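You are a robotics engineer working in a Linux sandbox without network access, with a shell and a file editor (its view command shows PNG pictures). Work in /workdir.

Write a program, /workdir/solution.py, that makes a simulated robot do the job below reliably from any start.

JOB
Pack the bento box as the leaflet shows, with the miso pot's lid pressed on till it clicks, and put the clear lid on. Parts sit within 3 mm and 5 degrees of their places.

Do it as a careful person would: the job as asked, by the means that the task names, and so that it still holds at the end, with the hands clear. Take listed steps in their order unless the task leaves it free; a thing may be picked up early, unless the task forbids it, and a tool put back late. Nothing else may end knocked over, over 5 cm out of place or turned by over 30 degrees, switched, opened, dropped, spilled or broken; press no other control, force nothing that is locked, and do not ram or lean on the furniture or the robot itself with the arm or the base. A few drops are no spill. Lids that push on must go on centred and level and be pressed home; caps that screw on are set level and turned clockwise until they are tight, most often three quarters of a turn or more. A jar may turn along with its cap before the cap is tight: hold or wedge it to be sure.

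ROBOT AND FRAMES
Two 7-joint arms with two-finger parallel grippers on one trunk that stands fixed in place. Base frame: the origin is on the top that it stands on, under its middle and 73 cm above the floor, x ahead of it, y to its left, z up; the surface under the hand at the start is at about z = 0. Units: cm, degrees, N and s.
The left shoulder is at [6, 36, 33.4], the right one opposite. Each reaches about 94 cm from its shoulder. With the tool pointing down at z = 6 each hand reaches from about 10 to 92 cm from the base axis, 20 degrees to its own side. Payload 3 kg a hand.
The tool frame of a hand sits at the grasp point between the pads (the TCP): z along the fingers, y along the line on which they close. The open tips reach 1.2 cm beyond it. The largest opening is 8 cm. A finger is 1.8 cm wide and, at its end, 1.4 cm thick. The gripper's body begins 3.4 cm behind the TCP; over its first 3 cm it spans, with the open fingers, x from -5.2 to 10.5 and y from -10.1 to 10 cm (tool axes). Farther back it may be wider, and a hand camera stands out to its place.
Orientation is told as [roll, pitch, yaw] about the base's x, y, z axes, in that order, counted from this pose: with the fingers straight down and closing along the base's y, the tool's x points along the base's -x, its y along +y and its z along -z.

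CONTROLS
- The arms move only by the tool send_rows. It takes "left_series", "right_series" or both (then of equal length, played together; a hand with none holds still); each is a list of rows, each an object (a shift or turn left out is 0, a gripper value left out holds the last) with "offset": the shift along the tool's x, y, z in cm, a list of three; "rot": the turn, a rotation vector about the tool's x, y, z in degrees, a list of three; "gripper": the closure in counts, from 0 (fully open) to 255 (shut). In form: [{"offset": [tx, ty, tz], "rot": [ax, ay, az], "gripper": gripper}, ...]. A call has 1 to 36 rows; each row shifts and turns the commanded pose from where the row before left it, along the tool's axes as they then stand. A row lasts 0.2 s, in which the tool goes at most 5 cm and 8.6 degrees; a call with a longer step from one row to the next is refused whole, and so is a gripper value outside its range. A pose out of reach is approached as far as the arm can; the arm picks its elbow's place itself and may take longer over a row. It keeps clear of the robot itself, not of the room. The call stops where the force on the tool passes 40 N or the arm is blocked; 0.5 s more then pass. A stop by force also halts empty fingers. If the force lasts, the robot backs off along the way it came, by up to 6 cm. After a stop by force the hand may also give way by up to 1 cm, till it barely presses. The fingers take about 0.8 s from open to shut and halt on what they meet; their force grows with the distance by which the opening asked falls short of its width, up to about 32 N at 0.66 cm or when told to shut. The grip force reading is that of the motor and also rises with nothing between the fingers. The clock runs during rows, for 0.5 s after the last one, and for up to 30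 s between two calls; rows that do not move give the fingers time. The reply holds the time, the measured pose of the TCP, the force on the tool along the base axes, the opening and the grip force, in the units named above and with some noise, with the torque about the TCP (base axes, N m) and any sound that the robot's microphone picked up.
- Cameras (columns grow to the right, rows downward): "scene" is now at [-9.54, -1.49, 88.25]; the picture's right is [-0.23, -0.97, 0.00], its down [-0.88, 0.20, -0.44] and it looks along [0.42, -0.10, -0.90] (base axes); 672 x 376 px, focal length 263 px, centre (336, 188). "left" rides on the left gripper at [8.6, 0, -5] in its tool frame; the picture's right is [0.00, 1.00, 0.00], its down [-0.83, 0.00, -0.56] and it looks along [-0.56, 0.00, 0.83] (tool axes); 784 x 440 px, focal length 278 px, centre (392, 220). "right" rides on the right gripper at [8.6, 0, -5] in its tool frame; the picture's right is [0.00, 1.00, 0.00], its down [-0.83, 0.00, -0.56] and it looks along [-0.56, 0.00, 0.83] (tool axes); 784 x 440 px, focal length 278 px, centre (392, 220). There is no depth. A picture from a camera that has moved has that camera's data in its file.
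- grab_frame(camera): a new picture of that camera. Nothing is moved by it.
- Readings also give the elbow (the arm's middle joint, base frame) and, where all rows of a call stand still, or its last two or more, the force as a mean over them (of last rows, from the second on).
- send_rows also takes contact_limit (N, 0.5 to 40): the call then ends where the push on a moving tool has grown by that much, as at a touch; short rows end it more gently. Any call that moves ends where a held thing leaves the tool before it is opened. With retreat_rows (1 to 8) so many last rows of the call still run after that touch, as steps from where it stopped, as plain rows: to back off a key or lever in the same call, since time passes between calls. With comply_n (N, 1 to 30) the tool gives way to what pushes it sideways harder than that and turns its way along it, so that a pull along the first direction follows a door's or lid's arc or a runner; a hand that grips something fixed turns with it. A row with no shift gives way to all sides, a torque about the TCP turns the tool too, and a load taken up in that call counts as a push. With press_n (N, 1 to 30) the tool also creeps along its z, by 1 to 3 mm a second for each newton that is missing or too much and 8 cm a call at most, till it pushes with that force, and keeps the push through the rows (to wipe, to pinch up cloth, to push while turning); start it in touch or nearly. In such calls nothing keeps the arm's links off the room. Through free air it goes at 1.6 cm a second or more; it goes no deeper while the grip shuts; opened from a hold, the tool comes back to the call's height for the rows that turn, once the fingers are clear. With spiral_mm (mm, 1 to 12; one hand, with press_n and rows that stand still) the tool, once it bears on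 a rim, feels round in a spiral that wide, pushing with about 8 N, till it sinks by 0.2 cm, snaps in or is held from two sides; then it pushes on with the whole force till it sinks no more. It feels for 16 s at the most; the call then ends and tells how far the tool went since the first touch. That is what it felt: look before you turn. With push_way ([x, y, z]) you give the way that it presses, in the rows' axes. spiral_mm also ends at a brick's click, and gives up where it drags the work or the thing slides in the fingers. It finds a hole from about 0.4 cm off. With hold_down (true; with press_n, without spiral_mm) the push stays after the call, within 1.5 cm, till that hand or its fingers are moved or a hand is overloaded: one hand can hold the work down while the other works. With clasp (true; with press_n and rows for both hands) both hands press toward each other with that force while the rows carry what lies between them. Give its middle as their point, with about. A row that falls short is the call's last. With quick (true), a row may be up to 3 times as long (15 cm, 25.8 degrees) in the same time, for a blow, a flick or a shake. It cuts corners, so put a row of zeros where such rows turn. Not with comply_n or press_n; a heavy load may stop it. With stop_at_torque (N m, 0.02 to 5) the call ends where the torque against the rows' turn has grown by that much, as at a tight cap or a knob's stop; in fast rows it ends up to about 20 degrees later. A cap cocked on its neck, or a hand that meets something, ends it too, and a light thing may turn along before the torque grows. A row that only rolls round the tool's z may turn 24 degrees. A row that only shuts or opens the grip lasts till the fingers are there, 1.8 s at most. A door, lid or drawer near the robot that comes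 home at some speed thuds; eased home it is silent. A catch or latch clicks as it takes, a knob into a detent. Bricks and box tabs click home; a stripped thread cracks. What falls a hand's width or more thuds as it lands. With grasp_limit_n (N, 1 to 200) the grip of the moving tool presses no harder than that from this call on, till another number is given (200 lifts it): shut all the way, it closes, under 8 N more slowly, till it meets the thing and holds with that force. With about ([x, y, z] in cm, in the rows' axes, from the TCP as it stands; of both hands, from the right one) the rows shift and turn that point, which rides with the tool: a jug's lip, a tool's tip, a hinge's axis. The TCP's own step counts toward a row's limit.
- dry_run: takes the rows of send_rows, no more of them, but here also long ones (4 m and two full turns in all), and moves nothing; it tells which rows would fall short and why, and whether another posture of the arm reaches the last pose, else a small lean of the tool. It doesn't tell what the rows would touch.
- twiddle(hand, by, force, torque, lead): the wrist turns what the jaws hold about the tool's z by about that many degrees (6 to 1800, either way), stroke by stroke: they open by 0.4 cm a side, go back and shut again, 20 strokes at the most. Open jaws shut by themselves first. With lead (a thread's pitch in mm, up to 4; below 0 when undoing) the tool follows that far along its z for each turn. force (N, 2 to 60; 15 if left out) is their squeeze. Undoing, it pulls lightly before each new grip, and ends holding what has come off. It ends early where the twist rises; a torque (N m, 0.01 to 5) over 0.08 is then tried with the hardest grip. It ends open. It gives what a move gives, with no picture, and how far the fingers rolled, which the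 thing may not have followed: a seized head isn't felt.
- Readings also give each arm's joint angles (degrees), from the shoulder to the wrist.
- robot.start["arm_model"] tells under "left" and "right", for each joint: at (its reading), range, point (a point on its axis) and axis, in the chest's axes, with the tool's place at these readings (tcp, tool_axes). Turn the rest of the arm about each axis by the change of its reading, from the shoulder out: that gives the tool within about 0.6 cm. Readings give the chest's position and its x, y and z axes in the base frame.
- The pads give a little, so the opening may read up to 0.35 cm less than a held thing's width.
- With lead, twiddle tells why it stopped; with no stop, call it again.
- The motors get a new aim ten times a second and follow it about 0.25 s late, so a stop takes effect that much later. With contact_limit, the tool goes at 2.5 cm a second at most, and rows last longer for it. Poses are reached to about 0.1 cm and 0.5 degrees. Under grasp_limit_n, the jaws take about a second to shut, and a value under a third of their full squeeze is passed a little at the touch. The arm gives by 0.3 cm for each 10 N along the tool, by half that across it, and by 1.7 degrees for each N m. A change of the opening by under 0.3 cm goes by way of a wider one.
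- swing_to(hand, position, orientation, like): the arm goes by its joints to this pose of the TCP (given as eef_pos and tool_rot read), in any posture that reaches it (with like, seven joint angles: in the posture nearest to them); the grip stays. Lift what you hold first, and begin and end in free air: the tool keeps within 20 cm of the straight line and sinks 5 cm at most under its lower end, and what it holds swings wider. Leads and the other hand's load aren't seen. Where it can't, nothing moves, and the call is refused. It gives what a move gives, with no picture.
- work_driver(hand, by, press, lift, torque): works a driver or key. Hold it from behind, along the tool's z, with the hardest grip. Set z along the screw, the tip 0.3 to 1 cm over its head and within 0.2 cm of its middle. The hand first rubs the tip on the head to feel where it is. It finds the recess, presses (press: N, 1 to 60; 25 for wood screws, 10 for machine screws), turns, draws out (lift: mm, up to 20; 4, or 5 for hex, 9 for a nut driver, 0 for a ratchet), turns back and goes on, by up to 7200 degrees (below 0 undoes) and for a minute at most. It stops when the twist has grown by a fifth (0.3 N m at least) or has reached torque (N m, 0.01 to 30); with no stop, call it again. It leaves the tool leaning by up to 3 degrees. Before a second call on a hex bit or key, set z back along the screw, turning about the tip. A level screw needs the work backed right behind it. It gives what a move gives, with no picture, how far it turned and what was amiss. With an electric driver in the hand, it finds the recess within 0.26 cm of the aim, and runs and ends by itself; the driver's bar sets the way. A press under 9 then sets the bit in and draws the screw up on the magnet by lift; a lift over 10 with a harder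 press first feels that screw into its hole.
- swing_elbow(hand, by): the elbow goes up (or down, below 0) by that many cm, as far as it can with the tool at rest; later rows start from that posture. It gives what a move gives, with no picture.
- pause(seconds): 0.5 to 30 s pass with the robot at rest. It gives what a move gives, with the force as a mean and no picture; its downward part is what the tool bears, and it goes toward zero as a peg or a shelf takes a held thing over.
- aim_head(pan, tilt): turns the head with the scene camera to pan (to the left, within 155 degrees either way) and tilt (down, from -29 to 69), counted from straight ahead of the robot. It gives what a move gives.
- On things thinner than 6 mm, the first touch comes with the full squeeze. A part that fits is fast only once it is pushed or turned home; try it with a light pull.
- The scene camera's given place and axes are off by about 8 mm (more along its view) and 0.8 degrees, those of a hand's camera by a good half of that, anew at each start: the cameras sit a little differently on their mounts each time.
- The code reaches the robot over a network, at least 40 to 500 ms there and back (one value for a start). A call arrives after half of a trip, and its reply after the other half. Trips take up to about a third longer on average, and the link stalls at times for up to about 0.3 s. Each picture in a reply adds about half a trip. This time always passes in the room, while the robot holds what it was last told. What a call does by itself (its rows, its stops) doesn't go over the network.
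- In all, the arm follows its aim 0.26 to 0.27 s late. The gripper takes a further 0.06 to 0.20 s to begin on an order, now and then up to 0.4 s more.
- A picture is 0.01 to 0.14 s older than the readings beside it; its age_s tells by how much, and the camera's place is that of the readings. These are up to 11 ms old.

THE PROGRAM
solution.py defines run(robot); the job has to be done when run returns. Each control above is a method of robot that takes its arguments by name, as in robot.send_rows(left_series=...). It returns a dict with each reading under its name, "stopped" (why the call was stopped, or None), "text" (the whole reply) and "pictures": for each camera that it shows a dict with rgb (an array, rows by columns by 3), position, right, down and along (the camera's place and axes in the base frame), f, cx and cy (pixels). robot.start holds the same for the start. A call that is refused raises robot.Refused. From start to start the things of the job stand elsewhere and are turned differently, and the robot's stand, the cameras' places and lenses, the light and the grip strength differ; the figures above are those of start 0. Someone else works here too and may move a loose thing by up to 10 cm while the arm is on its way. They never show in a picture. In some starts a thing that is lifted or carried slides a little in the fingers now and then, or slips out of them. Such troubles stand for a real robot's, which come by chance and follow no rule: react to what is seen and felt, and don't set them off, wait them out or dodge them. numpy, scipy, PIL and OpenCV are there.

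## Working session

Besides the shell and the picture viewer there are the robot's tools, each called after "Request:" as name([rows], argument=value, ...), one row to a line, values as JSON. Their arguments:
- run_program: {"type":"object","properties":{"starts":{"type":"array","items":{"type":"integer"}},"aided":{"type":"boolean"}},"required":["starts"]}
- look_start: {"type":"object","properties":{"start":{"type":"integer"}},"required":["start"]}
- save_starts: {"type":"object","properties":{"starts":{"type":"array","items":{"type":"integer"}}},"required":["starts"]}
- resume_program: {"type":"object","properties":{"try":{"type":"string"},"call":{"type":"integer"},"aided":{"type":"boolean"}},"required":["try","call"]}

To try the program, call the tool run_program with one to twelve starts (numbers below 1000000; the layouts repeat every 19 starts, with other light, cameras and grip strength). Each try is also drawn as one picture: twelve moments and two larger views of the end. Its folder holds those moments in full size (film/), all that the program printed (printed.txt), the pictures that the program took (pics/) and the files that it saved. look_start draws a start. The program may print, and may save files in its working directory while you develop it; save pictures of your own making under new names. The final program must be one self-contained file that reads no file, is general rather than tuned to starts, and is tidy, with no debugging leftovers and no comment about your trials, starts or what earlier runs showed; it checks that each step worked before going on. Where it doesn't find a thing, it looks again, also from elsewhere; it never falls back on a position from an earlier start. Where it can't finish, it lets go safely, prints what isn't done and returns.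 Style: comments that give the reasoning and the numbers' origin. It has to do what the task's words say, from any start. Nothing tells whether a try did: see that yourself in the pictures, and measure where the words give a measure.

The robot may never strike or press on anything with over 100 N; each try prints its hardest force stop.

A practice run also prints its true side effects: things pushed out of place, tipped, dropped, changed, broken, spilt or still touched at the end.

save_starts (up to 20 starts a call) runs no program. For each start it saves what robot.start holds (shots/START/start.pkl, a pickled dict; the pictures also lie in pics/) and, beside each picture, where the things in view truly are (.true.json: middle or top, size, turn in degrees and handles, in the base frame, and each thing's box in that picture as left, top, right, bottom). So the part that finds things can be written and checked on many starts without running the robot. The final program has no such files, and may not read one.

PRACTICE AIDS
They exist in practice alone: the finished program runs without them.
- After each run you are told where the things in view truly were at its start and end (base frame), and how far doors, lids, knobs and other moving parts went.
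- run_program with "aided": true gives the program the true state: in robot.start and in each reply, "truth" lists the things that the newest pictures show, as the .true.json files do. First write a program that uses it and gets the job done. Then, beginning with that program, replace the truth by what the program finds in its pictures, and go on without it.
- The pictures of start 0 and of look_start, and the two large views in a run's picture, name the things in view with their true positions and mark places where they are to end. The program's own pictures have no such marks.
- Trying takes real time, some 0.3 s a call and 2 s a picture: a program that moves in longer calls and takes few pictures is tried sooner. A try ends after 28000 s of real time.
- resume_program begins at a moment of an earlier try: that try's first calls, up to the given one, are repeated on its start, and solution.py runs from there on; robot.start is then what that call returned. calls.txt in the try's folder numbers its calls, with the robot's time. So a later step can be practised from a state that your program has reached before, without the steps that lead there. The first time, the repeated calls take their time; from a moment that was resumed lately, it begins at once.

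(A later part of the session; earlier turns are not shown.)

```bash
cd /workdir; sed -n 1,380p src/30_job.py
```

```text
# ------------------------------------------------------------------ gripping

# tool: the tool's pose; width: of the thing between the fingers; opening: before closing.
Grip = namedtuple('Grip', 'arm tool width opening')
HOVER = 4.6   # the last look is taken from this far above a grip
DIVIDERS = (LONG_DIVIDER, SHORT_DIVIDER)


def clearance(tool, opening, obstacles):
    """Least distance between the hand and the obstacles' points, or the board's level."""
    axes, blocks = tool_axes(*tool[3:]), hand_blocks(opening)
    lowest = tool[2] + np.minimum(blocks[:3, 0] * axes[2], blocks[:3, 1] * axes[2]).sum(1).min()
    points = (obstacles[np.hypot(*(obstacles[:, :2] - tool[:2]).T) < 15] - tool[:3]) @ axes
    points[:, 1] = np.abs(points[:, 1])
    beyond = np.maximum(blocks[:, None, 0] - points, points - blocks[:, None, 1])
    gaps = np.linalg.norm(np.maximum(beyond, 0), axis=2) + np.minimum(beyond.max(2), 0)
    return min(gaps.min(initial=9.0), lowest - BOARD)


def base_gap(arm, tool):
    """How far the hand's body is from the axis of the other arm's base; it needs about 10 cm."""
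    corners = np.array([[x, side * high[1], high[2]] for low, high in hand_blocks(0)[:3]
                        for x in (low[0], high[0]) for side in np.linspace(-1, 1, 5)])
    points = corners @ tool_axes(*tool[3:]).T + tool[:3]
    return np.hypot(*(points[:, :2] - arm.other_shoulder[:2]).T).min()


def wall_points(part, pose, inset=0.0):
    """Points all over a thing's sides."""
    a, b, height = np.array(part.size) - [2 * inset, 2 * inset, 0]
    if part is CLEAR_LID:
        height = 1.3
    if part.period == 180:
        corners = np.array([[a, b], [-a, b], [-a, -b], [a, -b], [a, b]]) / 2
        edge = np.vstack([np.linspace(p, q, int(apart(p, q) / 0.6) + 2)
                          for p, q in zip(corners, corners[1:])])
    else:
        edge = heading(np.arange(0, 360, 15)).T * a / 2
    return placed(pose, np.vstack([np.c_[edge, np.full(len(edge), z)] for z in np.arange(height, 0, -1.0)]))


def covers(part, pose, point, margin=0.0):
    """Whether a point lies within a thing's outline, seen from above."""
    x, y = relative(pose, np.r_[point[:2], 0, 0])[:2]
    if part.period != 180:
        return np.hypot(x, y) < part.size[0] / 2 + margin
    return abs(x) < part.size[0] / 2 + margin and abs(y) < part.size[1] / 2 + margin


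def tool_to_put(goal, held, like):
    """The tool's pose, near `like`, that brings a thing held at `held` (in its frame) to `goal`."""
    tool = np.append(compose(goal, relative(held, np.zeros(4))), like[4])
    tool[3] = like[3] + wrap(tool[3] - like[3])
    return tool


# ------------------------------------------------------------------ the table

# Places from which the hand's camera looks down to search the table; the first
# three take in all of it, the others look past what the fingers may have hidden.
STATIONS = [(38, -5, 40), (40, -33, 34), (31, 20, 34),
            (46, 8, 34), (38, 28, 30), (46, -18, 32), (28, -32, 32), (22, 8, 30), (48, -40, 36)]
# Things that are easily told go first; a doubtful one can't then be taken to lie on them.
SEARCH_ORDER = (CLEAR_LID, POT_LID, GREEN_CUP, ORANGE_CUP, OMELETTE, SUSHI, RICE, POT,
                LONG_DIVIDER, SHORT_DIVIDER, TOMATO, MEATBALL)
SURE = 0.4    # likeness times the outline's support, above which a thing counts as seen


class Table:
    """What is where, as seen by the hands' cameras."""

    def __init__(self, robot):
        self.robot = robot
        self.arms = {side: Arm(robot, side) for side in ('right', 'left')}
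        self.mounts, self.colours = {}, {}
        self.arm = None      # the one at work; the other waits out of its way
        self.box = None
        self.things = []

    def look(self):
        arm = self.arm
        picture = self.robot.grab_frame(camera=arm.side)['pictures'][arm.side]
        view = View(picture, self.mounts.get(arm.side, np.zeros(6)), arm.opening, arm.holding)
        self.colours[arm.side] = table_colour(view, self.colours.get(arm.side))
        if self.colours[arm.side] is None:
            raise Trouble('the table is not to be seen')
        view.balance(self.colours[arm.side])
        return view

    def look_from(self, x, y, z, yaw=0.0, pitch=CAMERA_DOWN):
        """Looks with the camera there, or as near to that as the arm gets with ease."""
        arm = self.arm
        tool = tool_for_camera(x, y, z, yaw, pitch)
        tool[3] = arm.yaw_for(tool, yaw)
        tool[0] -= overreach(tool)
        outward = heading(arm.azimuth(tool)) * (1 if apart(tool, arm.shoulder) < 50 else -1)
        for _ in range(30):
            if arm.ease(tool) > 1.5 and base_gap(arm, tool) > 12:
                break
            tool[:2] += outward if arm.ease(tool) <= 1.5 else heading(bearing(tool[:2] - arm.other_shoulder[:2]))
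        arm.travel(tool, opening=None if arm.holding else 8)
        return self.look()

    def look_down_on(self, place, z, pitch=24.0):
        """Looks straight down on a place, with as little turning of the hand as will do.

        At the usual pitch the place shows well clear of the fingers.
        """
        arm = self.arm
        if arm.holding:
            # A load is kept level, so the camera stands back instead.
            back = (z - RIM) * np.tan(np.radians(25.5 - arm.aim[4]))
            return self.look_from(*place[:2] - back * heading(arm.aim[3]), z, *arm.aim[3:])

        def awkwardness(yaw):
            tool = tool_for_camera(*place[:2], z, yaw, pitch)
            return (abs(yaw - arm.aim[3]) + 60 * max(0, 3 - arm.ease(tool))
                    + 60 * max(0, 12 - base_gap(arm, tool)) + 20 * max(0, tool[0] - 48))
        yaws = [arm.aim[3], *arm.sign * np.arange(0.0, 181, 45)]
        return self.look_from(*place[:2], z, min(yaws, key=awkwardness), pitch)

    def use(self, arm):
        if arm is self.arm:
            return
        for other in self.arms.values():
            if other is not arm:
                other.park()
        self.arm = arm
        if self.box is None:
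            # The hand starts above the leaflet, which stands 26 cm high.
            arm.move(raised(arm.aim, max(arm.aim[2], 34)))
        elif arm.side not in self.mounts:
            self.calibrate()
        else:
            # The two arms read places about 1 mm apart.
            self.locate_box()

    def calibrate(self):
        """Finds how the camera really sits on the hand: it may be off by up to 1 cm.

        Shifted views tell the camera's turn, turned views its shift.
        """
        s = self.arm.sign
        for _ in range(3):
            views = [self.look_from(self.box[0] + dx, self.box[1] + dy, *rest) for dx, dy, *rest in (
                (3, 14 * s, 27), (3, -14 * s, 27), (-6, 0, 20, 0, 0),
                (0, -11 * s, 19, 90 * s, 0), (9, 0, 20, 180 * s, 0))]
            mount, box, agreement = calibrate(views, self.box)
            note('calibrated', self.arm.side, mount, box, agreement)  # DEV
            if agreement > 0.25:
                self.mounts[self.arm.side], self.box = mount, box
                return
            # The pictures disagree if the box was moved between them.
            self.find_box()
        raise Trouble('the box does not keep still enough to set the camera by')

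    def foot_height(self, view, part, pose):
        """What a thing stands on: the box's floor, the rack, the board or the table."""
        if part in (BOX, CLEAR_LID):
            return 0.0
        if covers(BOX, self.box, pose):
            return FLOOR
        if part in DIVIDERS:
            return RACK
        around = view.project(pose[:3] * [1, 1, 0] + ring(*np.add(part.size[:2], 1.6), BOARD))[None]
        board, table = (view.sample(view.paint(paint), around).sum() for paint in ('board', 'table'))
        return BOARD if board > table else 0.0

    @staticmethod
    def measure(view, part, pose):
        """Fits a thing that is near `pose`. Gives its pose, and how sure it is to be there."""
        pose, agreement = fit(view, part, pose, (0, 1, 3) if part.period == 180 else (0, 1))
        if part is SUSHI:
            turn = filling_turn(view, pose)
            if turn is None:
                return pose, 0.0
            pose[3] += wrap(turn - pose[3])
        return pose, agreement * min(likeness(view, part, pose), 1)

    def candidates(self, view, part, middle, radius):
        """(sureness, pose) of all that looks like `part` near a place, the surest first."""
        level = {BOX: 0, CLEAR_LID: 0, LONG_DIVIDER: RACK, SHORT_DIVIDER: RACK}.get(part, BOARD / 2)
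        found = []
        for pose in matches(view, part, middle, radius, level):
            foot = self.foot_height(view, part, pose)
            ray = pose[:3] + [0, 0, part.size[2] * 0.7] - view.position
            pose[:3] += ray * (foot - level) / ray[2]
            pose, sureness = self.measure(view, part, pose)
            found.append((sureness, pose))
        return sorted(found, key=lambda entry: -entry[0])

    def taken(self, part, pose, but=None):
        """Whether this place is known to hold another thing."""
        return any(covers(thing.part, thing.pose, pose, 0.5) or covers(part, pose, thing.pose)
                   for thing in self.things if thing is not but)

    def find_box(self):
        for station in STATIONS:
            view = self.look_from(*station)
            for pose in matches(view, BOX, view.position, 22, 0)[:2]:
                # Till the camera is set, the box may seem 1 cm too high or too low.
                pose, agreement = fit(view, BOX, pose, (0, 1, 2, 3), 1.0)
                if agreement * likeness(view, BOX, pose) > 0.65:
                    self.set_box(pose * [1, 1, 0, 1])
                    return
        raise Trouble('the box is not to be found')

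    def set_box(self, pose):
        """The box is the same both ways round; its x axis is taken to point to the right."""
        pose[3] = -90 + wrap(pose[3] + 90, 180)
        for thing in self.things:
            if covers(BOX, self.box, thing.pose):
                thing.pose = compose(pose, relative(self.box, thing.pose))
        self.box = pose

    def see_box(self, view):
        """Measures the box again. Tells whether the picture showed it well."""
        pose, sureness = fit(view, BOX, self.box, reach=0.5)
        if sureness < 0.55:
            for sureness, pose in self.candidates(view, BOX, self.box, 13)[:1]:
                sureness -= 0.1
        note('   box', pose - self.box, sureness, DEV.error(BOX, pose))  # DEV
        if sureness >= 0.55:
            self.set_box(pose)
        return sureness >= 0.55

    def locate_box(self):
        """Measures the box with all of its rim in view, looking again if it has moved."""
        low = 31 if self.arm.holding else 26
        for z in (low, low + 9, low + 2):
            before = self.box
            if (self.see_box(self.look_down_on(self.box, z, CAMERA_DOWN))
                    and apart(before, self.box) < 2 and z < low + 9):
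                return
        self.find_box()

    def box_still(self, view):
        """Whether a close, slanting picture (good to 0.2 cm) shows the box where it was."""
        pose, agreement = fit(view, BOX, self.box, reach=0.5)
        note('   box still?', pose - self.box, agreement, DEV.error(BOX, self.box))  # DEV
        return agreement > 0.35 and apart(pose, self.box) < 0.3 and abs(pose[3] - self.box[3]) < 1.3

    def survey(self):
        """Finds all that is still to be packed, looking from one station after another."""
        wanted = [part for part, _ in LEAFLET]
        self.things = [thing for thing in self.things if thing.place is not None]
        for thing in self.things:
            wanted.remove(thing.part)
        views = [self.look_from(*station) for station in STATIONS[:2]]
        for station in STATIONS[2:]:
            views.append(self.look_from(*station))
            for part in SEARCH_ORDER:
                found = [entry for view in views if part in wanted
                         for entry in self.candidates(view, part, view.position, 0.75 * view.position[2])]
                for sureness, pose in sorted(found, key=lambda entry: -entry[0]):
                    # The box's walls mirror things, so it takes more to believe in one there.
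                    if (part in wanted and not self.taken(part, pose)
                            and sureness > SURE + 0.15 * covers(BOX, self.box, pose, 1.0)):
                        self.things.append(Thing(part, pose))
                        wanted.remove(part)
                        note('found', part.name, pose, sureness, DEV.error(part, pose))  # DEV
            if not wanted:
                return
            views = []
        raise Trouble('not found: ' + ', '.join(part.name for part in wanted))

    def see(self, view, thing, radius=13.0):
        """Measures a thing again, where it was or else near by. Tells whether it was seen."""
        part = thing.part
        pose, sureness = self.measure(view, part, thing.pose)
        if sureness < SURE + 0.15 and radius:
            others = [entry for entry in self.candidates(view, part, thing.pose, radius)
                      if not self.taken(part, entry[1], thing)]
            if others and others[0][0] > sureness + 0.1:
                sureness, pose = others[0]
        note('   see', part.name, pose, '%.2f' % sureness, DEV.error(part, pose))  # DEV
        if sureness > SURE:
            pose[3] = thing.pose[3] + (wrap(pose[3] - thing.pose[3], part.period) if part.period else 0)
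            thing.pose = pose
        return sureness > SURE

    def inspect(self, thing):
        """Measures the box and a thing in it in one picture, from straight above the thing."""
        for z in (18, 23):
            view = self.look_down_on(thing.pose, z)
            if not self.see_box(view):
                self.locate_box()
            elif apart(view.position, thing.pose) < 6 and self.see(view, thing, 2.0):
                return True
        return False

    def find(self, thing):
        """Looks for a thing that is not where it was: from above that place, then all over."""
        thing.place = None
        view = self.look_down_on(thing.pose, 27)
        self.see_box(view)
        if not self.see(view, thing, 20):
            self.locate_box()
            self.survey()

    def obstacles(self, but):
        return np.vstack([wall_points(BOX, self.box), wall_points(BOX, self.box, 0.4)]
                         + [wall_points(thing.part, thing.pose) for thing in self.things if thing is not but])

    def free_spots(self, thing):
        """Poses on the board or table, with room all round, where a thing can be set down."""
        view = self.look_from(32, 18, 30, self.arm.sign * 45.0)
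        xs, ys = np.arange(12, 48, 0.25), np.arange(-30, 40, 0.25)
        spots = []
        for paint, z in (('board', BOARD), ('table', 0.0)):
            bare = cv2.blur(view.from_above(view.paint(paint) * view.clear, xs, ys, z), (3, 3)) > 0.5
            room = cv2.distanceTransform(np.pad(bare, 1).astype(np.uint8), cv2.DIST_L2, 5)[1:-1, 1:-1] * 0.25
            spots += [np.array([xs[i], ys[j], z, self.box[3]])
                      for i, j in np.argwhere(room[::6, ::6] > 3.6) * 6]
        return spots


# ------------------------------------------------------------------ the job

class Packer(Table):

    def grips(self, arm, thing, pitches):
        """Ways for this arm to grip a thing from above, clear of all else."""
        part, pose = thing.part, thing.pose
        obstacles = self.obstacles(thing)
        tight = covers(BOX, self.box, pose)
        if part is CLEAR_LID:
            turns = {turn: (6.0, 1.2)[turn % 180 == 0] for turn in (0, 90, 180, 270)}
        elif part.period == 180:
            turns = {turn: part.size[turn % 180 == 0] for turn in (0, 90, 180, 270)}
        else:
            turns = {turn: part.size[1] for turn in range(0, 360, 15)}
        # In the box there may be room only for a shallower, narrower grip.
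        sizes = [(bite, spare) for bite in np.arange(part.bite, 0.24, -0.15)[:9 if tight else 1]
                 for spare in ((2.0,) if part is CLEAR_LID else (1.4, 0.8, 0.45))]
        for pitch, (turn, width) in product(pitches, turns.items()):
            for bite, spare in sizes if width < 7 else []:
                height = part.size[2] - bite + TIP * np.cos(np.radians(pitch))
                tool = np.append(compose(pose, np.array([0, 0, height, turn])), pitch)
                tool[:2] += heading(tool[3]) * 0.8 * np.sin(np.radians(pitch))
                tool[3] = arm.yaw_for(tool, tool[3])
                if min(arm.ease(tool), arm.ease(raised(tool, TRAVEL + 1)), base_gap(arm, tool) - 9.5) < 0:
                    break
                shifted = (tool + np.r_[shift * heading(tool[3] + 90), 0, 0, 0]
                           for shift in ((0, 0.1, -0.1, 0.2, -0.2) if tight else (0,)))
                tool = next((t for t in shifted if clearance(t, width + spare, obstacles) > 0.11), None)
                if tool is not None:
                    yield Grip(arm, tool, width, width + spare)
                    break

    def puts(self, grip, thing, goal):
        """Poses of the tool that set the thing at `goal`, the fingers closing across the box."""
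        part, held = thing.part, relative(grip.tool[:4], thing.pose)
        if part.period == 0:
            yaws = [goal[3] + held[3], goal[3] + held[3] + 180]
        elif part is CLEAR_LID or part in DIVIDERS or abs(wrap(held[3], 180)) < 1:
            yaws = [goal[3], goal[3] + 180][:360 // part.period]
        else:
            yaws = []
        if part is OMELETTE and yaws:
            yaws = [thing.pose[3] + wrap(goal[3] - thing.pose[3], 180)]
        for yaw in yaws:
            tool = tool_to_put(np.append(goal[:3], yaw), held, grip.tool)
            tool[3] = grip.arm.yaw_for(tool, tool[3])
            yield tool

    def effort(self, grip, put):
        """How awkward a grip and its put are; infinite if out of reach."""
        arm, tool = grip.arm, grip.tool
        ease = min(arm.ease(pose) for pose in (tool, put, raised(put, max(put[2], TRAVEL + 1))))
        if ease < 0:
            return np.inf
        cost = (60 * (arm.side == 'left') + 2 * abs(tool[4]) - 30 * (grip.opening - grip.width)
                + 60 * max(0, 2 - ease) + 30 * max(0, 11.5 - base_gap(arm, tool))
                + 0.2 * abs(put[3] - tool[3]) + 0.2 * abs(put[3] - 90 * arm.sign))
        # Beyond the box stands the leaflet: there the hand's long side is kept
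        # parallel to it, and the camera toward the robot.
        if tool[0] > self.box[0] + 10 and abs(tool[1] - self.box[1]) < 24 and tool[2] < 3:
            cost += 1.5 * abs(wrap(tool[3]))
        return cost
```

```bash
cd /workdir; sed -n 380,744p src/30_job.py; ls runs; cat /tmp/exp.py
```

```text
        return cost

    def choose(self, options):
        """The easiest of the (grip, put) options that the robot confirms to be in reach."""
        ranked = sorted(((self.effort(*option), k) for k, option in enumerate(options)))
        for cost, k in ranked[:20]:
            grip, put = options[k]
            if cost < np.inf:
                arm = grip.arm
                self.use(arm)
                if arm.can_follow(*arm.route(arm.aim, grip.tool), *arm.route(grip.tool, put)):
                    return grip, put
                note('   no', arm.side, grip.tool, put, base_gap(arm, grip.tool))  # DEV
        return None

    def plan(self, thing, goal):
        """A grip, where to bring it, and whether that is the goal or a stop on the way."""
        part = thing.part
        pitches = (0, 15, 25, 33, 40) if part is CLEAR_LID else (0,)
        choice = self.choose([(grip, put) for arm in self.arms.values()
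                              for grip in self.grips(arm, thing, pitches)
                              for put in self.puts(grip, thing, goal)])
        if choice:
            return *choice, True
        # No upright hand gets both ends. It is fetched with a leaning one, and set
        # down, square to the box, at a spot that both hands reach upright.
        spots = sorted(self.free_spots(thing), key=lambda spot: apart(spot, thing.pose) + 3 * sum(
            max(0, 3 - arm.ease(np.r_[spot[:2], TRAVEL + 1, 90 * arm.sign, 0])) * 10 for arm in self.arms.values()))
        obstacles, options = self.obstacles(thing), []
        for arm in self.arms.values():
            for grip in self.grips(arm, thing, (0, -10, -18, -25, -31, 15, 30, 40)):
                held = relative(grip.tool[:4], thing.pose)
                for spot in spots[:12:3]:
                    put = tool_to_put(spot if part.period else np.append(spot[:3], thing.pose[3]), held, grip.tool)
                    put[3] = arm.yaw_for(put, put[3])
                    if clearance(put, grip.opening, obstacles) > 0.3:
                        options.append((grip, put))
                        break
        choice = self.choose(options)
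        if not choice:
            raise Trouble(f'the {part.name} is out of reach')
        return *choice, False

    def sight(self, thing, grip):
        """Brings the hand over a thing. Gives the grip's pose, or None if the thing has moved."""
        arm, part, planned = self.arm, thing.part, thing.pose.copy()
        # A long thing, or one in the box, shows well only from above; the close
        # look then just has to tell that nothing has moved since.
        large, boxed = part.size[0] > 10, covers(BOX, self.box, planned)
        seen = True
        if part in DIVIDERS:
            view = self.look_from(planned[0] - 3.5, planned[1], 24, wrap(planned[3] + 90, 180), 14)
            pose = between_ends(view, part, thing.pose) if self.see(view, thing) else None
            seen = pose is not None
            if seen:
                thing.pose = pose
                note('   ends', DEV.error(part, pose))  # DEV
        elif large:
            seen = self.see(self.look_from(*planned[:2], 24, wrap(planned[3] + 90, 180)), thing)
        elif boxed:
            seen = self.inspect(thing)
        if seen and apart(thing.pose, planned) < 1.0:
            tool = tool_to_put(thing.pose, relative(grip.tool[:4], planned), grip.tool)
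            arm.travel(raised(tool, max(tool[2] + HOVER, 7.2)), opening=grip.opening)
            view = self.look()
            if large:
                pose, agreement = fit(view, part, thing.pose, reach=0.3)
                note('   hover', relative(thing.pose, pose), agreement)  # DEV
                seen = agreement > 0.25 and abs(relative(thing.pose, pose)[1]) < 0.3
            elif not boxed:
                seen = self.see(view, thing)
        if not seen:
            self.find(thing)
        elif apart(thing.pose, planned) < 1.0 and abs(thing.pose[3] - planned[3]) < 10:
            return tool_to_put(thing.pose, relative(grip.tool[:4], planned), grip.tool)
        return None

    def take(self, thing, grip):
        """Grips a thing. Gives its pose in the tool's frame, or None if it has to be planned anew."""
        arm, part = self.arm, thing.part
        tool = self.sight(thing, grip)
        if tool is None:
            return None
        if abs(arm.opening - grip.opening) > 0.12:
            arm.open_to(grip.opening)
        # In the box the fingers first have to pass between wall and divider.
        boxed = covers(BOX, self.box, thing.pose)
        above = raised(tool, RIM + TIP + 0.2 if boxed else tool[2] + part.bite + 0.5)
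        if arm.feel_to(above) and arm.trim(above, 0.05 if boxed else 0.12) and arm.feel_to(tool):
            arm.shut(part.force)
            note('   shut', arm.at - tool, arm.opening)  # DEV
            # The pads give, so the opening reads up to 0.35 less than the width.
            arm.holding = max(grip.width - 0.5, 0.15) < arm.opening < grip.width + 0.25
        if not arm.holding:
            note('   MISSED', arm.at - tool, arm.opening, DEV.mark(self, 'missed'))  # DEV
            arm.open_to(grip.opening)
            arm.move(raised(arm.aim, TRAVEL), step=2.0)
            self.find(thing)
            return None
        self.origin = grip._replace(tool=arm.at.copy())
        # The fingers have centred and squared it; along them it is where it was seen.
        held = relative(arm.at[:4], thing.pose)
        held[1] = 0
        if part.period == 180:
            held[3] -= wrap(held[3], 90)
        return held

    def carry(self, held, place, put):
        """Carries the load over its place in the box, wherever that is by then.

        Gives the tool's pose that sets it down, or None if it did not get there.
        """
        arm = self.arm
        height = max(TRAVEL, RIM + 1.5 - held[2])
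        for fresh in (False, True):
            tool = tool_to_put(compose(self.box, place), held, put)
            if not (arm.move(*arm.route(arm.aim, raised(tool, height), height), step=3.0) and arm.holding):
                return None
            if fresh or self.box_still(self.look()):
                note('   carried', arm.opening, DEV.slide(arm, self.part, held))  # DEV
                return tool
            self.locate_box()

    def bring(self, thing, place):
        """One attempt to bring a thing to its place in the box. Tells whether it was put there."""
        part, goal = thing.part, compose(self.box, place)
        grip, put, direct = self.plan(thing, goal)
        self.part = part  # DEV
        note('BRING', part.name, thing.pose, grip.arm.side, grip.tool, '%.2f' % grip.opening, 'put', put, direct, self.arm.joints[2])  # DEV
        # The plan has settled which way round the thing goes in.
        end = compose(put[:4], relative(grip.tool[:4], thing.pose))
        place = np.append(place[:3], end[3] - self.box[3])
        shift_only = apart(thing.pose, goal) < 1.0 and abs(thing.pose[2] - goal[2]) < 0.3
        held = self.take(thing, grip)
        if held is None:
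            return False
        arm, done = self.arm, False
        if not direct:
            tool = tool_to_put(end, held, put)
            if arm.travel(raised(tool, TRAVEL), step=3.0) and self.set_down(tool, 0.05):
                thing.pose = end
                return False
        elif shift_only:
            arm.feel_to(raised(arm.at, arm.at[2] + 0.4))
            done = self.set_down(tool_to_put(compose(self.box, place), held, put), part.drop / 2)
        else:
            for attempt in range(3):
                tool = self.carry(held, place, put)
                done = tool is not None and self.put_in(part, tool, held, attempt)
                if done or tool is None or not arm.holding:
                    break
                note('   BLOCKED', arm.at - tool, DEV.mark(self, 'blocked'))  # DEV
                arm.move(raised(arm.aim, tool[2] - place[2] + RIM + 1.5), step=2.0)
                self.locate_box()
        if done:
            thing.pose = compose(self.box, place)
        elif arm.holding:
            self.put_back()
        else:
            note('   LOST', arm.at, arm.opening, DEV.mark(self, 'lost'))  # DEV
            thing.pose[:2] = arm.at[:2]
            arm.move(raised(arm.aim, max(arm.aim[2], TRAVEL)), step=2.0)
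            self.find(thing)
        return done

    def put_in(self, part, tool, held, attempt):
        """Lowers the load into its place and lets go. Keeps hold of it if it is blocked."""
        if part in DIVIDERS:
            return self.slot_in(part, tool, held, attempt)
        if part is POT_LID:
            return self.cap(tool)
        if part is CLEAR_LID:
            return self.cover(tool)
        return self.set_down(tool, part.drop)

    def release(self, by=None):
        """Opens no wider than there is room for in the box, and lifts the hand clear."""
        arm = self.arm
        arm.open_to(arm.opening + (by or (0.45 if arm.opening > 4 else 0.8)))
        arm.move(raised(arm.aim, max(TRAVEL, arm.aim[2] + 3)), step=2.0)

    def set_down(self, tool, drop):
        arm = self.arm
        near = raised(tool, tool[2] + drop + 0.4)
        if arm.feel_to(near) and arm.trim(near):
            arm.feel_to(raised(tool, tool[2] + drop), step=0.25)
        note('   down', arm.at - tool)  # DEV
        # A thing that has slid down in the fingers lands early; what
        # else it could come down on is at least 2 cm higher.
        if not arm.holding or arm.at[2] > near[2] + 0.4:
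            return False
        self.release()
        return True

    def put_back(self):
        """Sets the load down where it was taken from."""
        arm, tool = self.arm, self.origin.tool
        note('   PUT BACK')  # DEV
        arm.travel(raised(tool, TRAVEL + 1), step=3.0)
        arm.feel_to(raised(tool, tool[2] + 3))
        arm.trim(raised(tool, tool[2] + 3))
        arm.feel_to(tool)
        self.release()

    def press(self, tool, top, force):
        """Presses on a top with the shut finger tips. Gives the height at which they met it."""
        arm = self.arm
        arm.shut(200)
        arm.feel_to(raised(tool, top + TIP - 0.6), 3, 0.4)
        note('   touched', arm.at[2] - TIP, arm.clicks)  # DEV
        arm.feel_to(raised(tool, top + TIP - 1.6), force, 0.2)
        level = arm.at[2] - TIP
        note('   pressed', level, arm.clicks)  # DEV
        arm.move(raised(arm.aim, TRAVEL), step=2.0)
        return level

    def slot_in(self, part, tool, held, attempt):
        """A divider has only 1 mm of play at each end, so it goes in one end first.

        That end is dipped below the rim and slid against the wall, which nudges the light
        box along; the other end then has all the play. The ribs' bevels guide it sideways.
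        """
        arm = self.arm
        along, across = heading(tool[3]), heading(tool[3] + 90)
        corner = np.array([held[0] + part.size[0] / 2, held[2]])
        aside = (0, 0.12, -0.12)[attempt]

        def pose(slide, height, tilt):
            c, s = heading(tilt)
            forward, up = corner @ [[c, -s], [s, c]]
            return np.r_[tool[:2] + (corner[0] - forward + slide) * along + aside * across,
                         height - up, tool[3], tilt]
        above = pose(-0.27, RIM + 0.7, 4)
        # A push of over 3 N on an end would turn the divider in the fingers.
        if not (arm.feel_to(above, 2) and arm.trim(above, 0.05)):
            return False
        # The short one is held right above the long one, which the finger tips must not reach.
        lowest = FLOOR if part is LONG_DIVIDER else FLOOR + part.bite + 0.15
        for stage in ((-0.27, RIM - 0.45, 4), (0.22, RIM - 0.45, 4), (0.22, RIM - 0.45, 0),
                      (0.14, lowest + 0.5, 0)):
            free = arm.feel_to(pose(*stage), 2.2, 0.3) or arm.feel_to(pose(*stage), 2.2, 0.3)
            note('   slot', stage, free, arm.at - pose(*stage))  # DEV
            if not arm.holding or abs(arm.at[2] - pose(*stage)[2]) > 0.25:
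                return False
        arm.feel_to(pose(0.14, lowest, 0), 2.2, 0.3)
        self.release()
        top = FLOOR + part.size[2]
        if self.press(arm.at, top, 6) > top + 0.3:
            raise Trouble(f'the {part.name} has jammed')
        return True

    def cap(self, tool):
        """Sets the pot's lid on its neck and presses it till it clicks."""
        arm, clicks = self.arm, self.arm.clicks
        above = raised(tool, tool[2] + 1.1)
        if not (arm.feel_to(above) and arm.trim(above, 0.045)):
            return False
        arm.feel_to(tool, step=0.2)
        note('   lid touch', arm.at - tool)  # DEV
        if not arm.holding or arm.at[2] > tool[2] + 0.45:
            return False
        self.release()
        for force in (18, 32):
            if arm.clicks == clicks:
                self.press(tool, FLOOR + 3.1, force)
        if arm.clicks == clicks:
            raise Trouble('the pot lid does not click')
        return True

    def cover(self, tool):
        arm = self.arm
        above = raised(tool, tool[2] + 1.5)
        arm.feel_to(above)
        arm.trim(above, within=0.05)
        note('   above', arm.at - tool, DEV.mark(self, 'cover'))  # DEV
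        for z in (0.7, 0.4, 0.1, -0.2, -0.5, -0.8):
            arm.move(raised(arm.aim, tool[2] + z), step=0.2)
            text = DEV.extra(arm)
            arm.rest()
            note('   probe', z, arm.at - tool, arm.force, arm.torque, text, DEV.extra(arm))  # DEV
            if arm.force[2] > 15:
                break
        note(DEV.mark(self, 'covered'))  # DEV
        self.release(2.0)
        return True

    def miss(self, thing, place):
        """By what share of its tolerance (3 mm, 5 degrees) a thing is seen to be off its place."""
        part = thing.part
        if part in DIVIDERS or part is MEATBALL:
            # Touch has shown these to be in. Red on red, brown on orange can't be measured well.
            if part is MEATBALL: self.see_box(self.look_down_on(thing.pose, 18))  # DEV
            return 0.0
        if part is CLEAR_LID:
            self.look_down_on(self.box, 28, CAMERA_DOWN)
            return 0.0
        if not self.inspect(thing):
            self.find(thing)
            return np.inf
        offset = relative(self.box, thing.pose) - place
        turn = abs(wrap(offset[3], part.period)) if part.period else 0
        return max(np.hypot(*offset[:2]) / 0.3, turn / 5)

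    def pack_one(self, part, place):
        """Brings a thing to its place and sets it right till it is well within the tolerance."""
        allowed = 0.6
        for _ in range(10):
            self.arm.lift_elbow()
            thing = min((thing for thing in self.things if thing.part is part and thing.place is None),
                        key=lambda thing: apart(thing.pose, compose(self.box, place)))
            aim = place
            if part is POT_LID and not covers(BOX, self.box, thing.pose):
                pot = next(other for other in self.things if other.part is POT)
                self.inspect(pot)
                aim = np.r_[relative(self.box, pot.pose)[:2], place[2:]]
            if self.bring(thing, aim):
                miss = self.miss(thing, place)
                note('RESULT', part.name, (relative(self.box, thing.pose) - place)[:2], '%.2f' % miss, 'true', DEV.result(part, thing.pose, place, self.box))  # DEV
                if miss < allowed:
                    thing.place = place
                    if part is not CLEAR_LID:
                        self.locate_box()
                    return
                allowed = min(allowed + 0.1, 0.9)
        raise Trouble(f'the {part.name} could not be packed')

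    def review(self):
        """Before the lid goes on, all in the box is looked over once more."""
        for thing in [thing for thing in self.things if thing.place is not None and thing.part is not POT]:
            place = thing.place
            miss = self.miss(thing, place)
            note('REVIEW', thing.part.name, (relative(self.box, thing.pose) - place)[:2], '%.2f' % miss, 'true', DEV.result(thing.part, thing.pose, place, self.box))  # DEV
            if miss > 0.9:
                thing.place = None
                self.pack_one(thing.part, place)
        self.locate_box()

    def pack(self):
        self.use(self.arms['right'])
        self.find_box()
        self.calibrate()
        self.survey()
        for part, place in LEAFLET:
            if part is CLEAR_LID:
                self.review()
            self.pack_one(part, np.array(place, float))

    def withdraw(self):
        if self.arm.holding:
            self.put_back()
        self.arm.park()


def run(robot):
    robot = DEV.wrap(robot)  # DEV
    packer = Packer(robot)
    try:
        packer.pack()
    except (Trouble, robot.Refused) as trouble:
        steps = [part.name for part, _ in LEAFLET]
        for thing in packer.things:
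            if thing.place is not None:
                steps.remove(thing.part.name)
        print(f'Stopped: {trouble}. Not done: {", ".join(steps)}.')
    packer.withdraw()
002_start3
003_start0
004_start0
005_start0
006_start0
007_start0
008_start0
009_start17
010_start10
011_start2
012_start3
013_start10
013_start13
013_start15
013_start17
014_start15
014_start3
015_start1
015_start15
016_start1
017_start1
017_start15
017_start3
017_start7
018_start1
018_start10
018_start15
018_start3
018_start4
018_start7
019_start4
020_start15
020_start4
def run(robot):
    robot=DEV.wrap(robot);P=Packer(robot)
    P.use(P.arms['right']);P.find_box();P.calibrate();P.survey()
    def where(t):
        v=P.look_down_on(t.pose,18)
        p,s=fit(v,BOX,P.box,reach=.25)
        if s>.3: P.box=p
        p,s=P.measure(v,t.part,t.pose);t.pose=p
        return relative(P.box,p),P.box.copy(),DEV.result(t.part,p,t.place,P.box)
    def drag(t,d,turn,force):
        arm=P.arm
        top=t.pose[2]+(CUP_FLOOR if t.part is ORANGE_CUP else t.part.size[2])
        tool=np.r_[t.pose[:2],top+TIP,P.box[3]+180*round((arm.aim[3]-P.box[3])/180),0]
        arm.travel(raised(tool,TRAVEL),opening=0)
        arm.feel_to(raised(tool,tool[2]+.4));arm.trim(raised(tool,tool[2]+.4))
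        arm.feel_to(raised(tool,tool[2]-.5),2,.15)
        a=arm.at.copy();note('  touch',a-tool,DEV.extra(arm))
        dd=placed(P.box*[0,0,0,1],[*d,0])
        arm.move(arm.aim,arm.aim,arm.aim,arm.aim+np.r_[dd,turn,0],step=.1,press_n=force);arm._adopt()
        note('  dragged',relative(np.r_[a[:3],P.box[3]],arm.at[:4])[:3],arm.at[3]-a[3],arm.force,DEV.extra(arm))
        arm.move(raised(arm.aim,arm.aim[2]+.6),raised(arm.aim,TRAVEL),step=1.5)
    todo={3:[((.3,0),0,2),((0,.3),0,2),((-.3,-.3),4,4)],5:[((.3,0),0,2),((-.3,.3),4,4)],7:[((-.3,0),0,2),((.3,.3),0,4),((0,-.3),0,2)],9:[((.3,0),0,2),((-.3,.3),0,2)],11:[((0,.3),0,2),((0,-.3),8,4)]}
    for k,moves in todo.items():
        part,place=LEAFLET[k];place=np.array(place,float)
        for _ in range(4):
            P.arm.lift_elbow()
            t=min([t for t in P.things if t.part is part and t.place is None],key=lambda t:apart(t.pose,P.box))
            if P.bring(t,place): break
        else: continue
        t.place=place
        r,b,tr=where(t);note('AT',part.name,r-t.place,tr)
        for d,turn,f in moves:
            drag(t,d,turn,f);r2,b2,tr=where(t);note('DRAG',part.name,d,turn,f,'->',r2-r,'box',b2-b,tr);r,b=r2,b2
        P.locate_box()
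    part,place=LEAFLET[-1];place=np.array(place,float)
    for _ in range(4):
        t=[t for t in P.things if t.part is part][0]
        if P.bring(t,place): break
    P.look_down_on(P.box,28,CAMERA_DOWN);note(DEV.result(part,t.pose,place,P.box))
    P.look_down_on(P.box+[-16,0,0,0],16,0)
    P.arm.park()
```

View /workdir/start0/pics/000_scene.png

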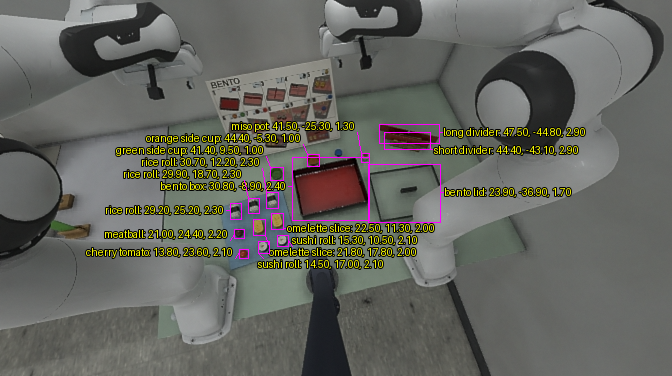

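```bash
cd /workdir; ls; ls *.png /tmp/*.png 2>/dev/null | head -80; grep -vE "^\s+\[pic" runs/020_start4/notes.txt | tail -60 | cut -c1-260
```

```text
build.sh
dev
pics
runs
shots
solution.py
src
src_v1
src_v2
start0
tools
view
/tmp/a.png
AT orange side cup [-0.05 -0.45  0.   88.98] [-0.04 -0.48  0.    0.  ] tilt 0 top 2.6
  touch [ 0.05 -0.01  1.7   0.03  0.  ] stopped in row 2 (right hand): the force on the tool changed by as much as was asked; the commanded pose now l
  dragged [-0.26  0.04 -0.06] 0.00 [-1.1 -0.5  3. ] 
DRAG orange side cup (-0.3, 0) 0 2 -> [-0.24  0.81  0.   -0.  ] box [0.03 0.02 0.   0.  ] [-0.28  0.42  0.    0.  ] tilt 0 top 2.6
  touch [-0.03 -0.    0.04 -0.18  0.1 ] stopped in row 13 (right hand): the force on the tool changed by as much as was asked; the commanded pose now 
  dragged [ 0.27  0.31 -0.02] 0.00 [-0.8  0.4  3.5] 
DRAG orange side cup (0.3, 0.3) 0 4 -> [ 0.35  0.16  0.   -0.03] box [-0.02 -0.    0.    0.03] [0.12 0.53 0.   0.  ] tilt 0 top 2.6
  touch [ 0.03  0.12  1.7  -0.    0.1 ] stopped in row 3 (right hand): the force on the tool changed by as much as was asked; the commanded pose now l
  dragged [-0.02 -0.3   0.01] 0.00 [-0.1 -0.2 -0.2] 
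DRAG orange side cup (0, -0.3) 0 2 -> [ 0.   -1.07  0.    0.03] box [-0.01 -0.01  0.   -0.03] [ 0.06 -0.57  0.    0.  ] tilt 0 top 2.6
   box [-0.01  0.04  0.    0.09] 0.88 err [ 0.03 -0.07  0.   -0.03]
BRING meatball [ 33.42  32.21   0.8  -90.  ] right [33.42 32.21  3.35 90.    0.  ] 4.50 put [ 35.82 -13.32   3.45  87.97   0.  ] True 30.00
   see meatball [ 33.3   32.17   0.8  -90.  ] 0.57 err [ 0.   -0.03  0.    0.  ]
   shut [ 0.13 -0.01 -0.17  0.    0.3 ] 3.00
   box still? [-0.03 -0.02  0.    0.16] 0.35 err [ 0.03 -0.07  0.   -0.03]
   box [ 0.05  0.02  0.   -0.15] 1.00 err [ 0.08 -0.04  0.   -0.18]
   carried 3.00 slide [ 4.66  4.42 17.36  0.  ] tilt 0
   down [ 0.03 -0.09  0.53  0.28  0.  ]
AT meatball [-0.07 -0.52  0.   -0.06] [-0.16 -0.08 -0.4   0.  ] tilt 10 top 4.1
  touch [-0.    0.06  0.03  0.12  0.  ] stopped in row 4 (right hand): the force on the tool changed by as much as was asked; the commanded pose now l
  dragged [0.29 0.05 0.  ] -0.50 [0.3 0.8 3. ] 
DRAG meatball (0.3, 0) 0 2 -> [ 0.01 -0.09  0.    0.02] box [ 0.01 -0.02  0.   -0.02] [ 0.04  0.03 -0.1   0.  ] tilt 4 top 3.8
  touch [-0.06  0.02  0.05 -0.06  0.1 ] stopped in row 5 (right hand): the force on the tool changed by as much as was asked; the commanded pose now l
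  dragged [-0.19  0.27  0.  ] 0.00 [ 0.  -0.2  1. ] 
DRAG meatball (-0.3, 0.3) 0 2 -> [-0.02  0.26  0.    0.01] box [ 0.01 -0.    0.   -0.01] [-0.27  0.22 -0.4   0.  ] tilt 10 top 4.1
   box [0.03 0.03 0.   0.09] 0.85 err [ 0.07 -0.07  0.   -0.06]
BRING sushi roll [  21.23   23.32    0.8  -112.03] right [21.23 23.32  3.   97.97  0.  ] 4.50 put [ 34.5   18.     3.   117.94   0.  ] False 3.40
   see sushi roll [  21.15   23.29    0.8  -116.  ] 0.83 err [ 0.05 -0.01  0.   -1.  ]
   shut [ 0.01  0.   -0.03 -0.3  -0.4 ] 3.03
   down [-0.07  0.02 -0.01  0.16  0.  ]
BRING sushi roll [ 34.5   18.     0.8  -92.06] right [34.5  18.    3.   87.94  0.  ] 4.50 put [27.08 -6.71  2.7  87.94  0.  ] True 13.00
   see sushi roll [ 34.4   17.99   0.8  -91.02] 0.84 err [ 0.   -0.11 -0.   -0.02]
   shut [-0.01  0.11  0.06 -0.18 -0.1 ] 3.10
   box still? [ 0.09 -0.06  0.   -0.87] 0.79 err [ 0.07 -0.07  0.   -0.06]
   carried 3.10 slide [ 0.1  -0.05  0.   -0.08] tilt 0
   down [-0.01  0.    0.11 -0.05 -0.3 ]
AT sushi roll [ 0.04  0.08  0.   -0.09] [-0.04  0.08  0.    0.01] tilt 0 top 3.1
  touch [-0.06  0.03  0.02 -0.09  0.  ] stopped in row 4 (right hand): the force on the tool changed by as much as was asked; the commanded pose now l
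  dragged [0.01 0.26 0.  ] -0.10 [-1.2  0.2  2.8] 
DRAG sushi roll (0, 0.3) 0 2 -> [-0.04  0.24  0.    0.4 ] box [ 0.02 -0.02  0.   -0.02] [-0.05  0.28  0.    0.03] tilt 0 top 3.1
  touch [-0.09  0.13  0.01  0.03  0.1 ] stopped in row 6 (right hand): the force on the tool changed by as much as was asked; the commanded pose now l
  dragged [-0.01 -0.18  0.  ] 8.00 [1.2 0.8 6.4] 
DRAG sushi roll (0, -0.3) 8 4 -> [ 0.02 -0.27  0.    8.39] box [ 0.04  0.03  0.   -0.31] [-0.02  0.09  0.    8.34] tilt 0 top 3.1
   box [-0.04 -0.06  0.    0.31] 0.95 err [ 0.02 -0.06  0.   -0.03]
calibrated left [ 0.63  0.22 -0.29 -0.29 -0.21  0.21] [ 31.69  -4.39   0.   -92.14] 0.35
BRING bento lid [ 29.36 -34.71   0.   -85.28] left [ 29.36 -34.71   3.2  -85.28   0.  ] 3.20 put [ 31.62  -4.46   7.1  -92.03   0.  ] True 56.90
   see bento lid [ 29.4  -34.6    0.   -85.28] 1.00 err [ 0.1   0.    0.   -0.28]
   hover [-0.    0.04  0.   -0.11] 0.88
   shut [-0.08 -0.04 -0.02 -0.32  0.  ] 1.36
   box still? [ 0.02  0.02  0.   -0.  ] 0.25 err [ 0.09  0.01  0.   -0.14]
   box [-0.02 -0.22  0.   -0.08] 0.57 err [ 0.06 -0.21  0.   -0.22]
   carried 1.36 slide [-4.   -0.24 16.29 -0.1 ] tilt 0
   above [-0.01  0.04  1.49 -0.19  0.1 ]
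   probe 0.70 [-0.   -0.08  0.55 -0.09  0.3 ] [0.19 1.49 0.19] [ 0.2  -0.16  0.04]  
   probe 0.40 [-0.01 -0.11  0.16 -0.19 -0.2 ] [ 0.07 -0.17 -1.91] [ 0.05 -0.03  0.04]  
   probe 0.10 [ 0.01 -0.04 -0.05 -0.19 -0.7 ] [ 0.05 -0.24  0.32] [-0.36  0.15 -0.05]  
   probe -0.20 [ 0.09 -0.08 -0.1  -0.19 -0.5 ] [-2.01  0.41  8.1 ] [0.02 0.   0.18]  
   probe -0.50 [ 0.12 -0.12 -0.11 -0.19 -0.3 ] [-3.49  4.79 16.92] [ 0.01 -0.01  0.1 ]  

[-0.    0.1  -0.1   0.22] tilt 0 top 7.1
```

```bash
cd /workdir; cat tools/vis2.py; cat tools/evalfit.py; for r in runs/01[78]* runs/019* runs/020*; do echo $r $(grep -c RESULT $r/notes.txt) $(grep -c meatball $r/notes.txt) $(ls $r/pics | wc -l); done; df -h /workdir | tail -1
```

```text
exec(open('/workdir/tools/vis.py').read())
def view_of(l,mount=None):
    m=l.get('mount') if mount is None else mount
    v=View(picture(l['file']),np.zeros(6) if m is None else m,l['opening'],l.get('holding',l['tag']=='bring'));v.balance(table_colour(v,l.get('colour')));return v
def truth_of(l,name): return [tpose(t) for t in l['truth'] if t['name']==name]
exec(open('/workdir/tools/vis2.py').read())
import collections,glob
def cases(name,runs,kinds=('in','hover'),cache={}):
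    out=[]
    for r in runs:
        if r not in cache: cache[r]=runlog(r)
        for k,l in enumerate(cache[r]):
            if l['holding'] or l.get('mount') is None or l['tag'] in('missed','lost'): continue
            tb=truth_of(l,'bento box')
            for t in l['truth']:
                if t['name']!=name: continue
                part=PARTS[name];p=tpose(t);p[2]=t['centre'][2]-part.size[2]/2
                if part.period and t['tilt']>3: continue
                pos=np.array(picture_json(l['file'])['position'])
                inbox=bool(tb) and abs(relative(tb[0],p)[0])<12 and abs(relative(tb[0],p)[1])<9
                if inbox and l['tag'] in('inspect','where') and apart(pos,p)<2.5: kind='in'
                elif not inbox and l['tag']=='sight' and apart(l['at'],p)<1.5: kind='hover'
                elif not inbox and l['tag'] in('survey',) and apart(pos,p)<.7*pos[2]: kind='far'
                else: continue
                if kind not in kinds: continue
                v=view_of(l)
                bias=np.zeros(4)
                if kind=='in':
                    b,q=fit(v,BOX,np.array(l['box']),reach=.3)
                    if q<.3 or apart(b,tb[0])>.35: continue
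                    bias[:2]=(b-tb[0])[:2]
                else:
                    if l['side'] not in cache.setdefault(r+'b',{}):
                        e=[np.array(x['box'])[:2]-truth_of(x,'bento box')[0][:2] for x in cache[r] if x['side']==l['side'] and x['tag']=='sight' and truth_of(x,'bento box')]
                        cache[r+'b'][l['side']]=np.median(e,0) if e else np.zeros(2)
                    bias[:2]=cache[r+'b'][l['side']]
                out.append((kind,v,p+bias,r,k))
    return out
def picture_json(f): return json.load(open(f.replace('.png','.json')))
def report(name,C,label=''):
    part=PARTS[name];R=collections.defaultdict(list);rng=np.random.default_rng(0)
    for kind,v,p,r,k in C:
        for _ in range(2):
            m,a=fit(v,part,p+np.r_[rng.normal(0,.15,2),0,0],(0,1,3) if part.period==180 else (0,1))
            R[kind].append([*(m-p)[[0,1,3]],a,likeness(v,part,m)])
    for kind in sorted(R):
        a=np.array(R[kind]);d=np.hypot(a[:,0],a[:,1])
        print('%-14s %-22s %-5s n%3d rms %.3f max %.2f yaw rms %.1f max %.1f | support %.2f min %.2f like %.2f min %.2f'%(name,label,kind,len(a),np.sqrt((d**2).mean()),d.max(),np.sqrt((a[:,2]**2).mean()),np.abs(a[:,2]).max(),a[:,3].mean(),a[:,3].min(),a[:,4].mean(),a[:,4].min()))
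RUNS=['018_start%d'%s for s in (1,3,4,7,10,15)]+['020_start4','020_start15']
runs/017_start1 2 1 50
runs/017_start15 0 1 36
runs/017_start3 3 3 306
runs/017_start7 5 1 94
runs/018_start1 18 7 320
runs/018_start10 9 1 184
runs/018_start15 9 1 190
runs/018_start3 15 7 334
runs/018_start4 17 4 236
runs/018_start7 4 1 120
runs/019_start4 0 0 2
runs/020_start15 0 6 134
runs/020_start4 0 6 122
/dev/vda        252G  2.3G   79G   3% /
```

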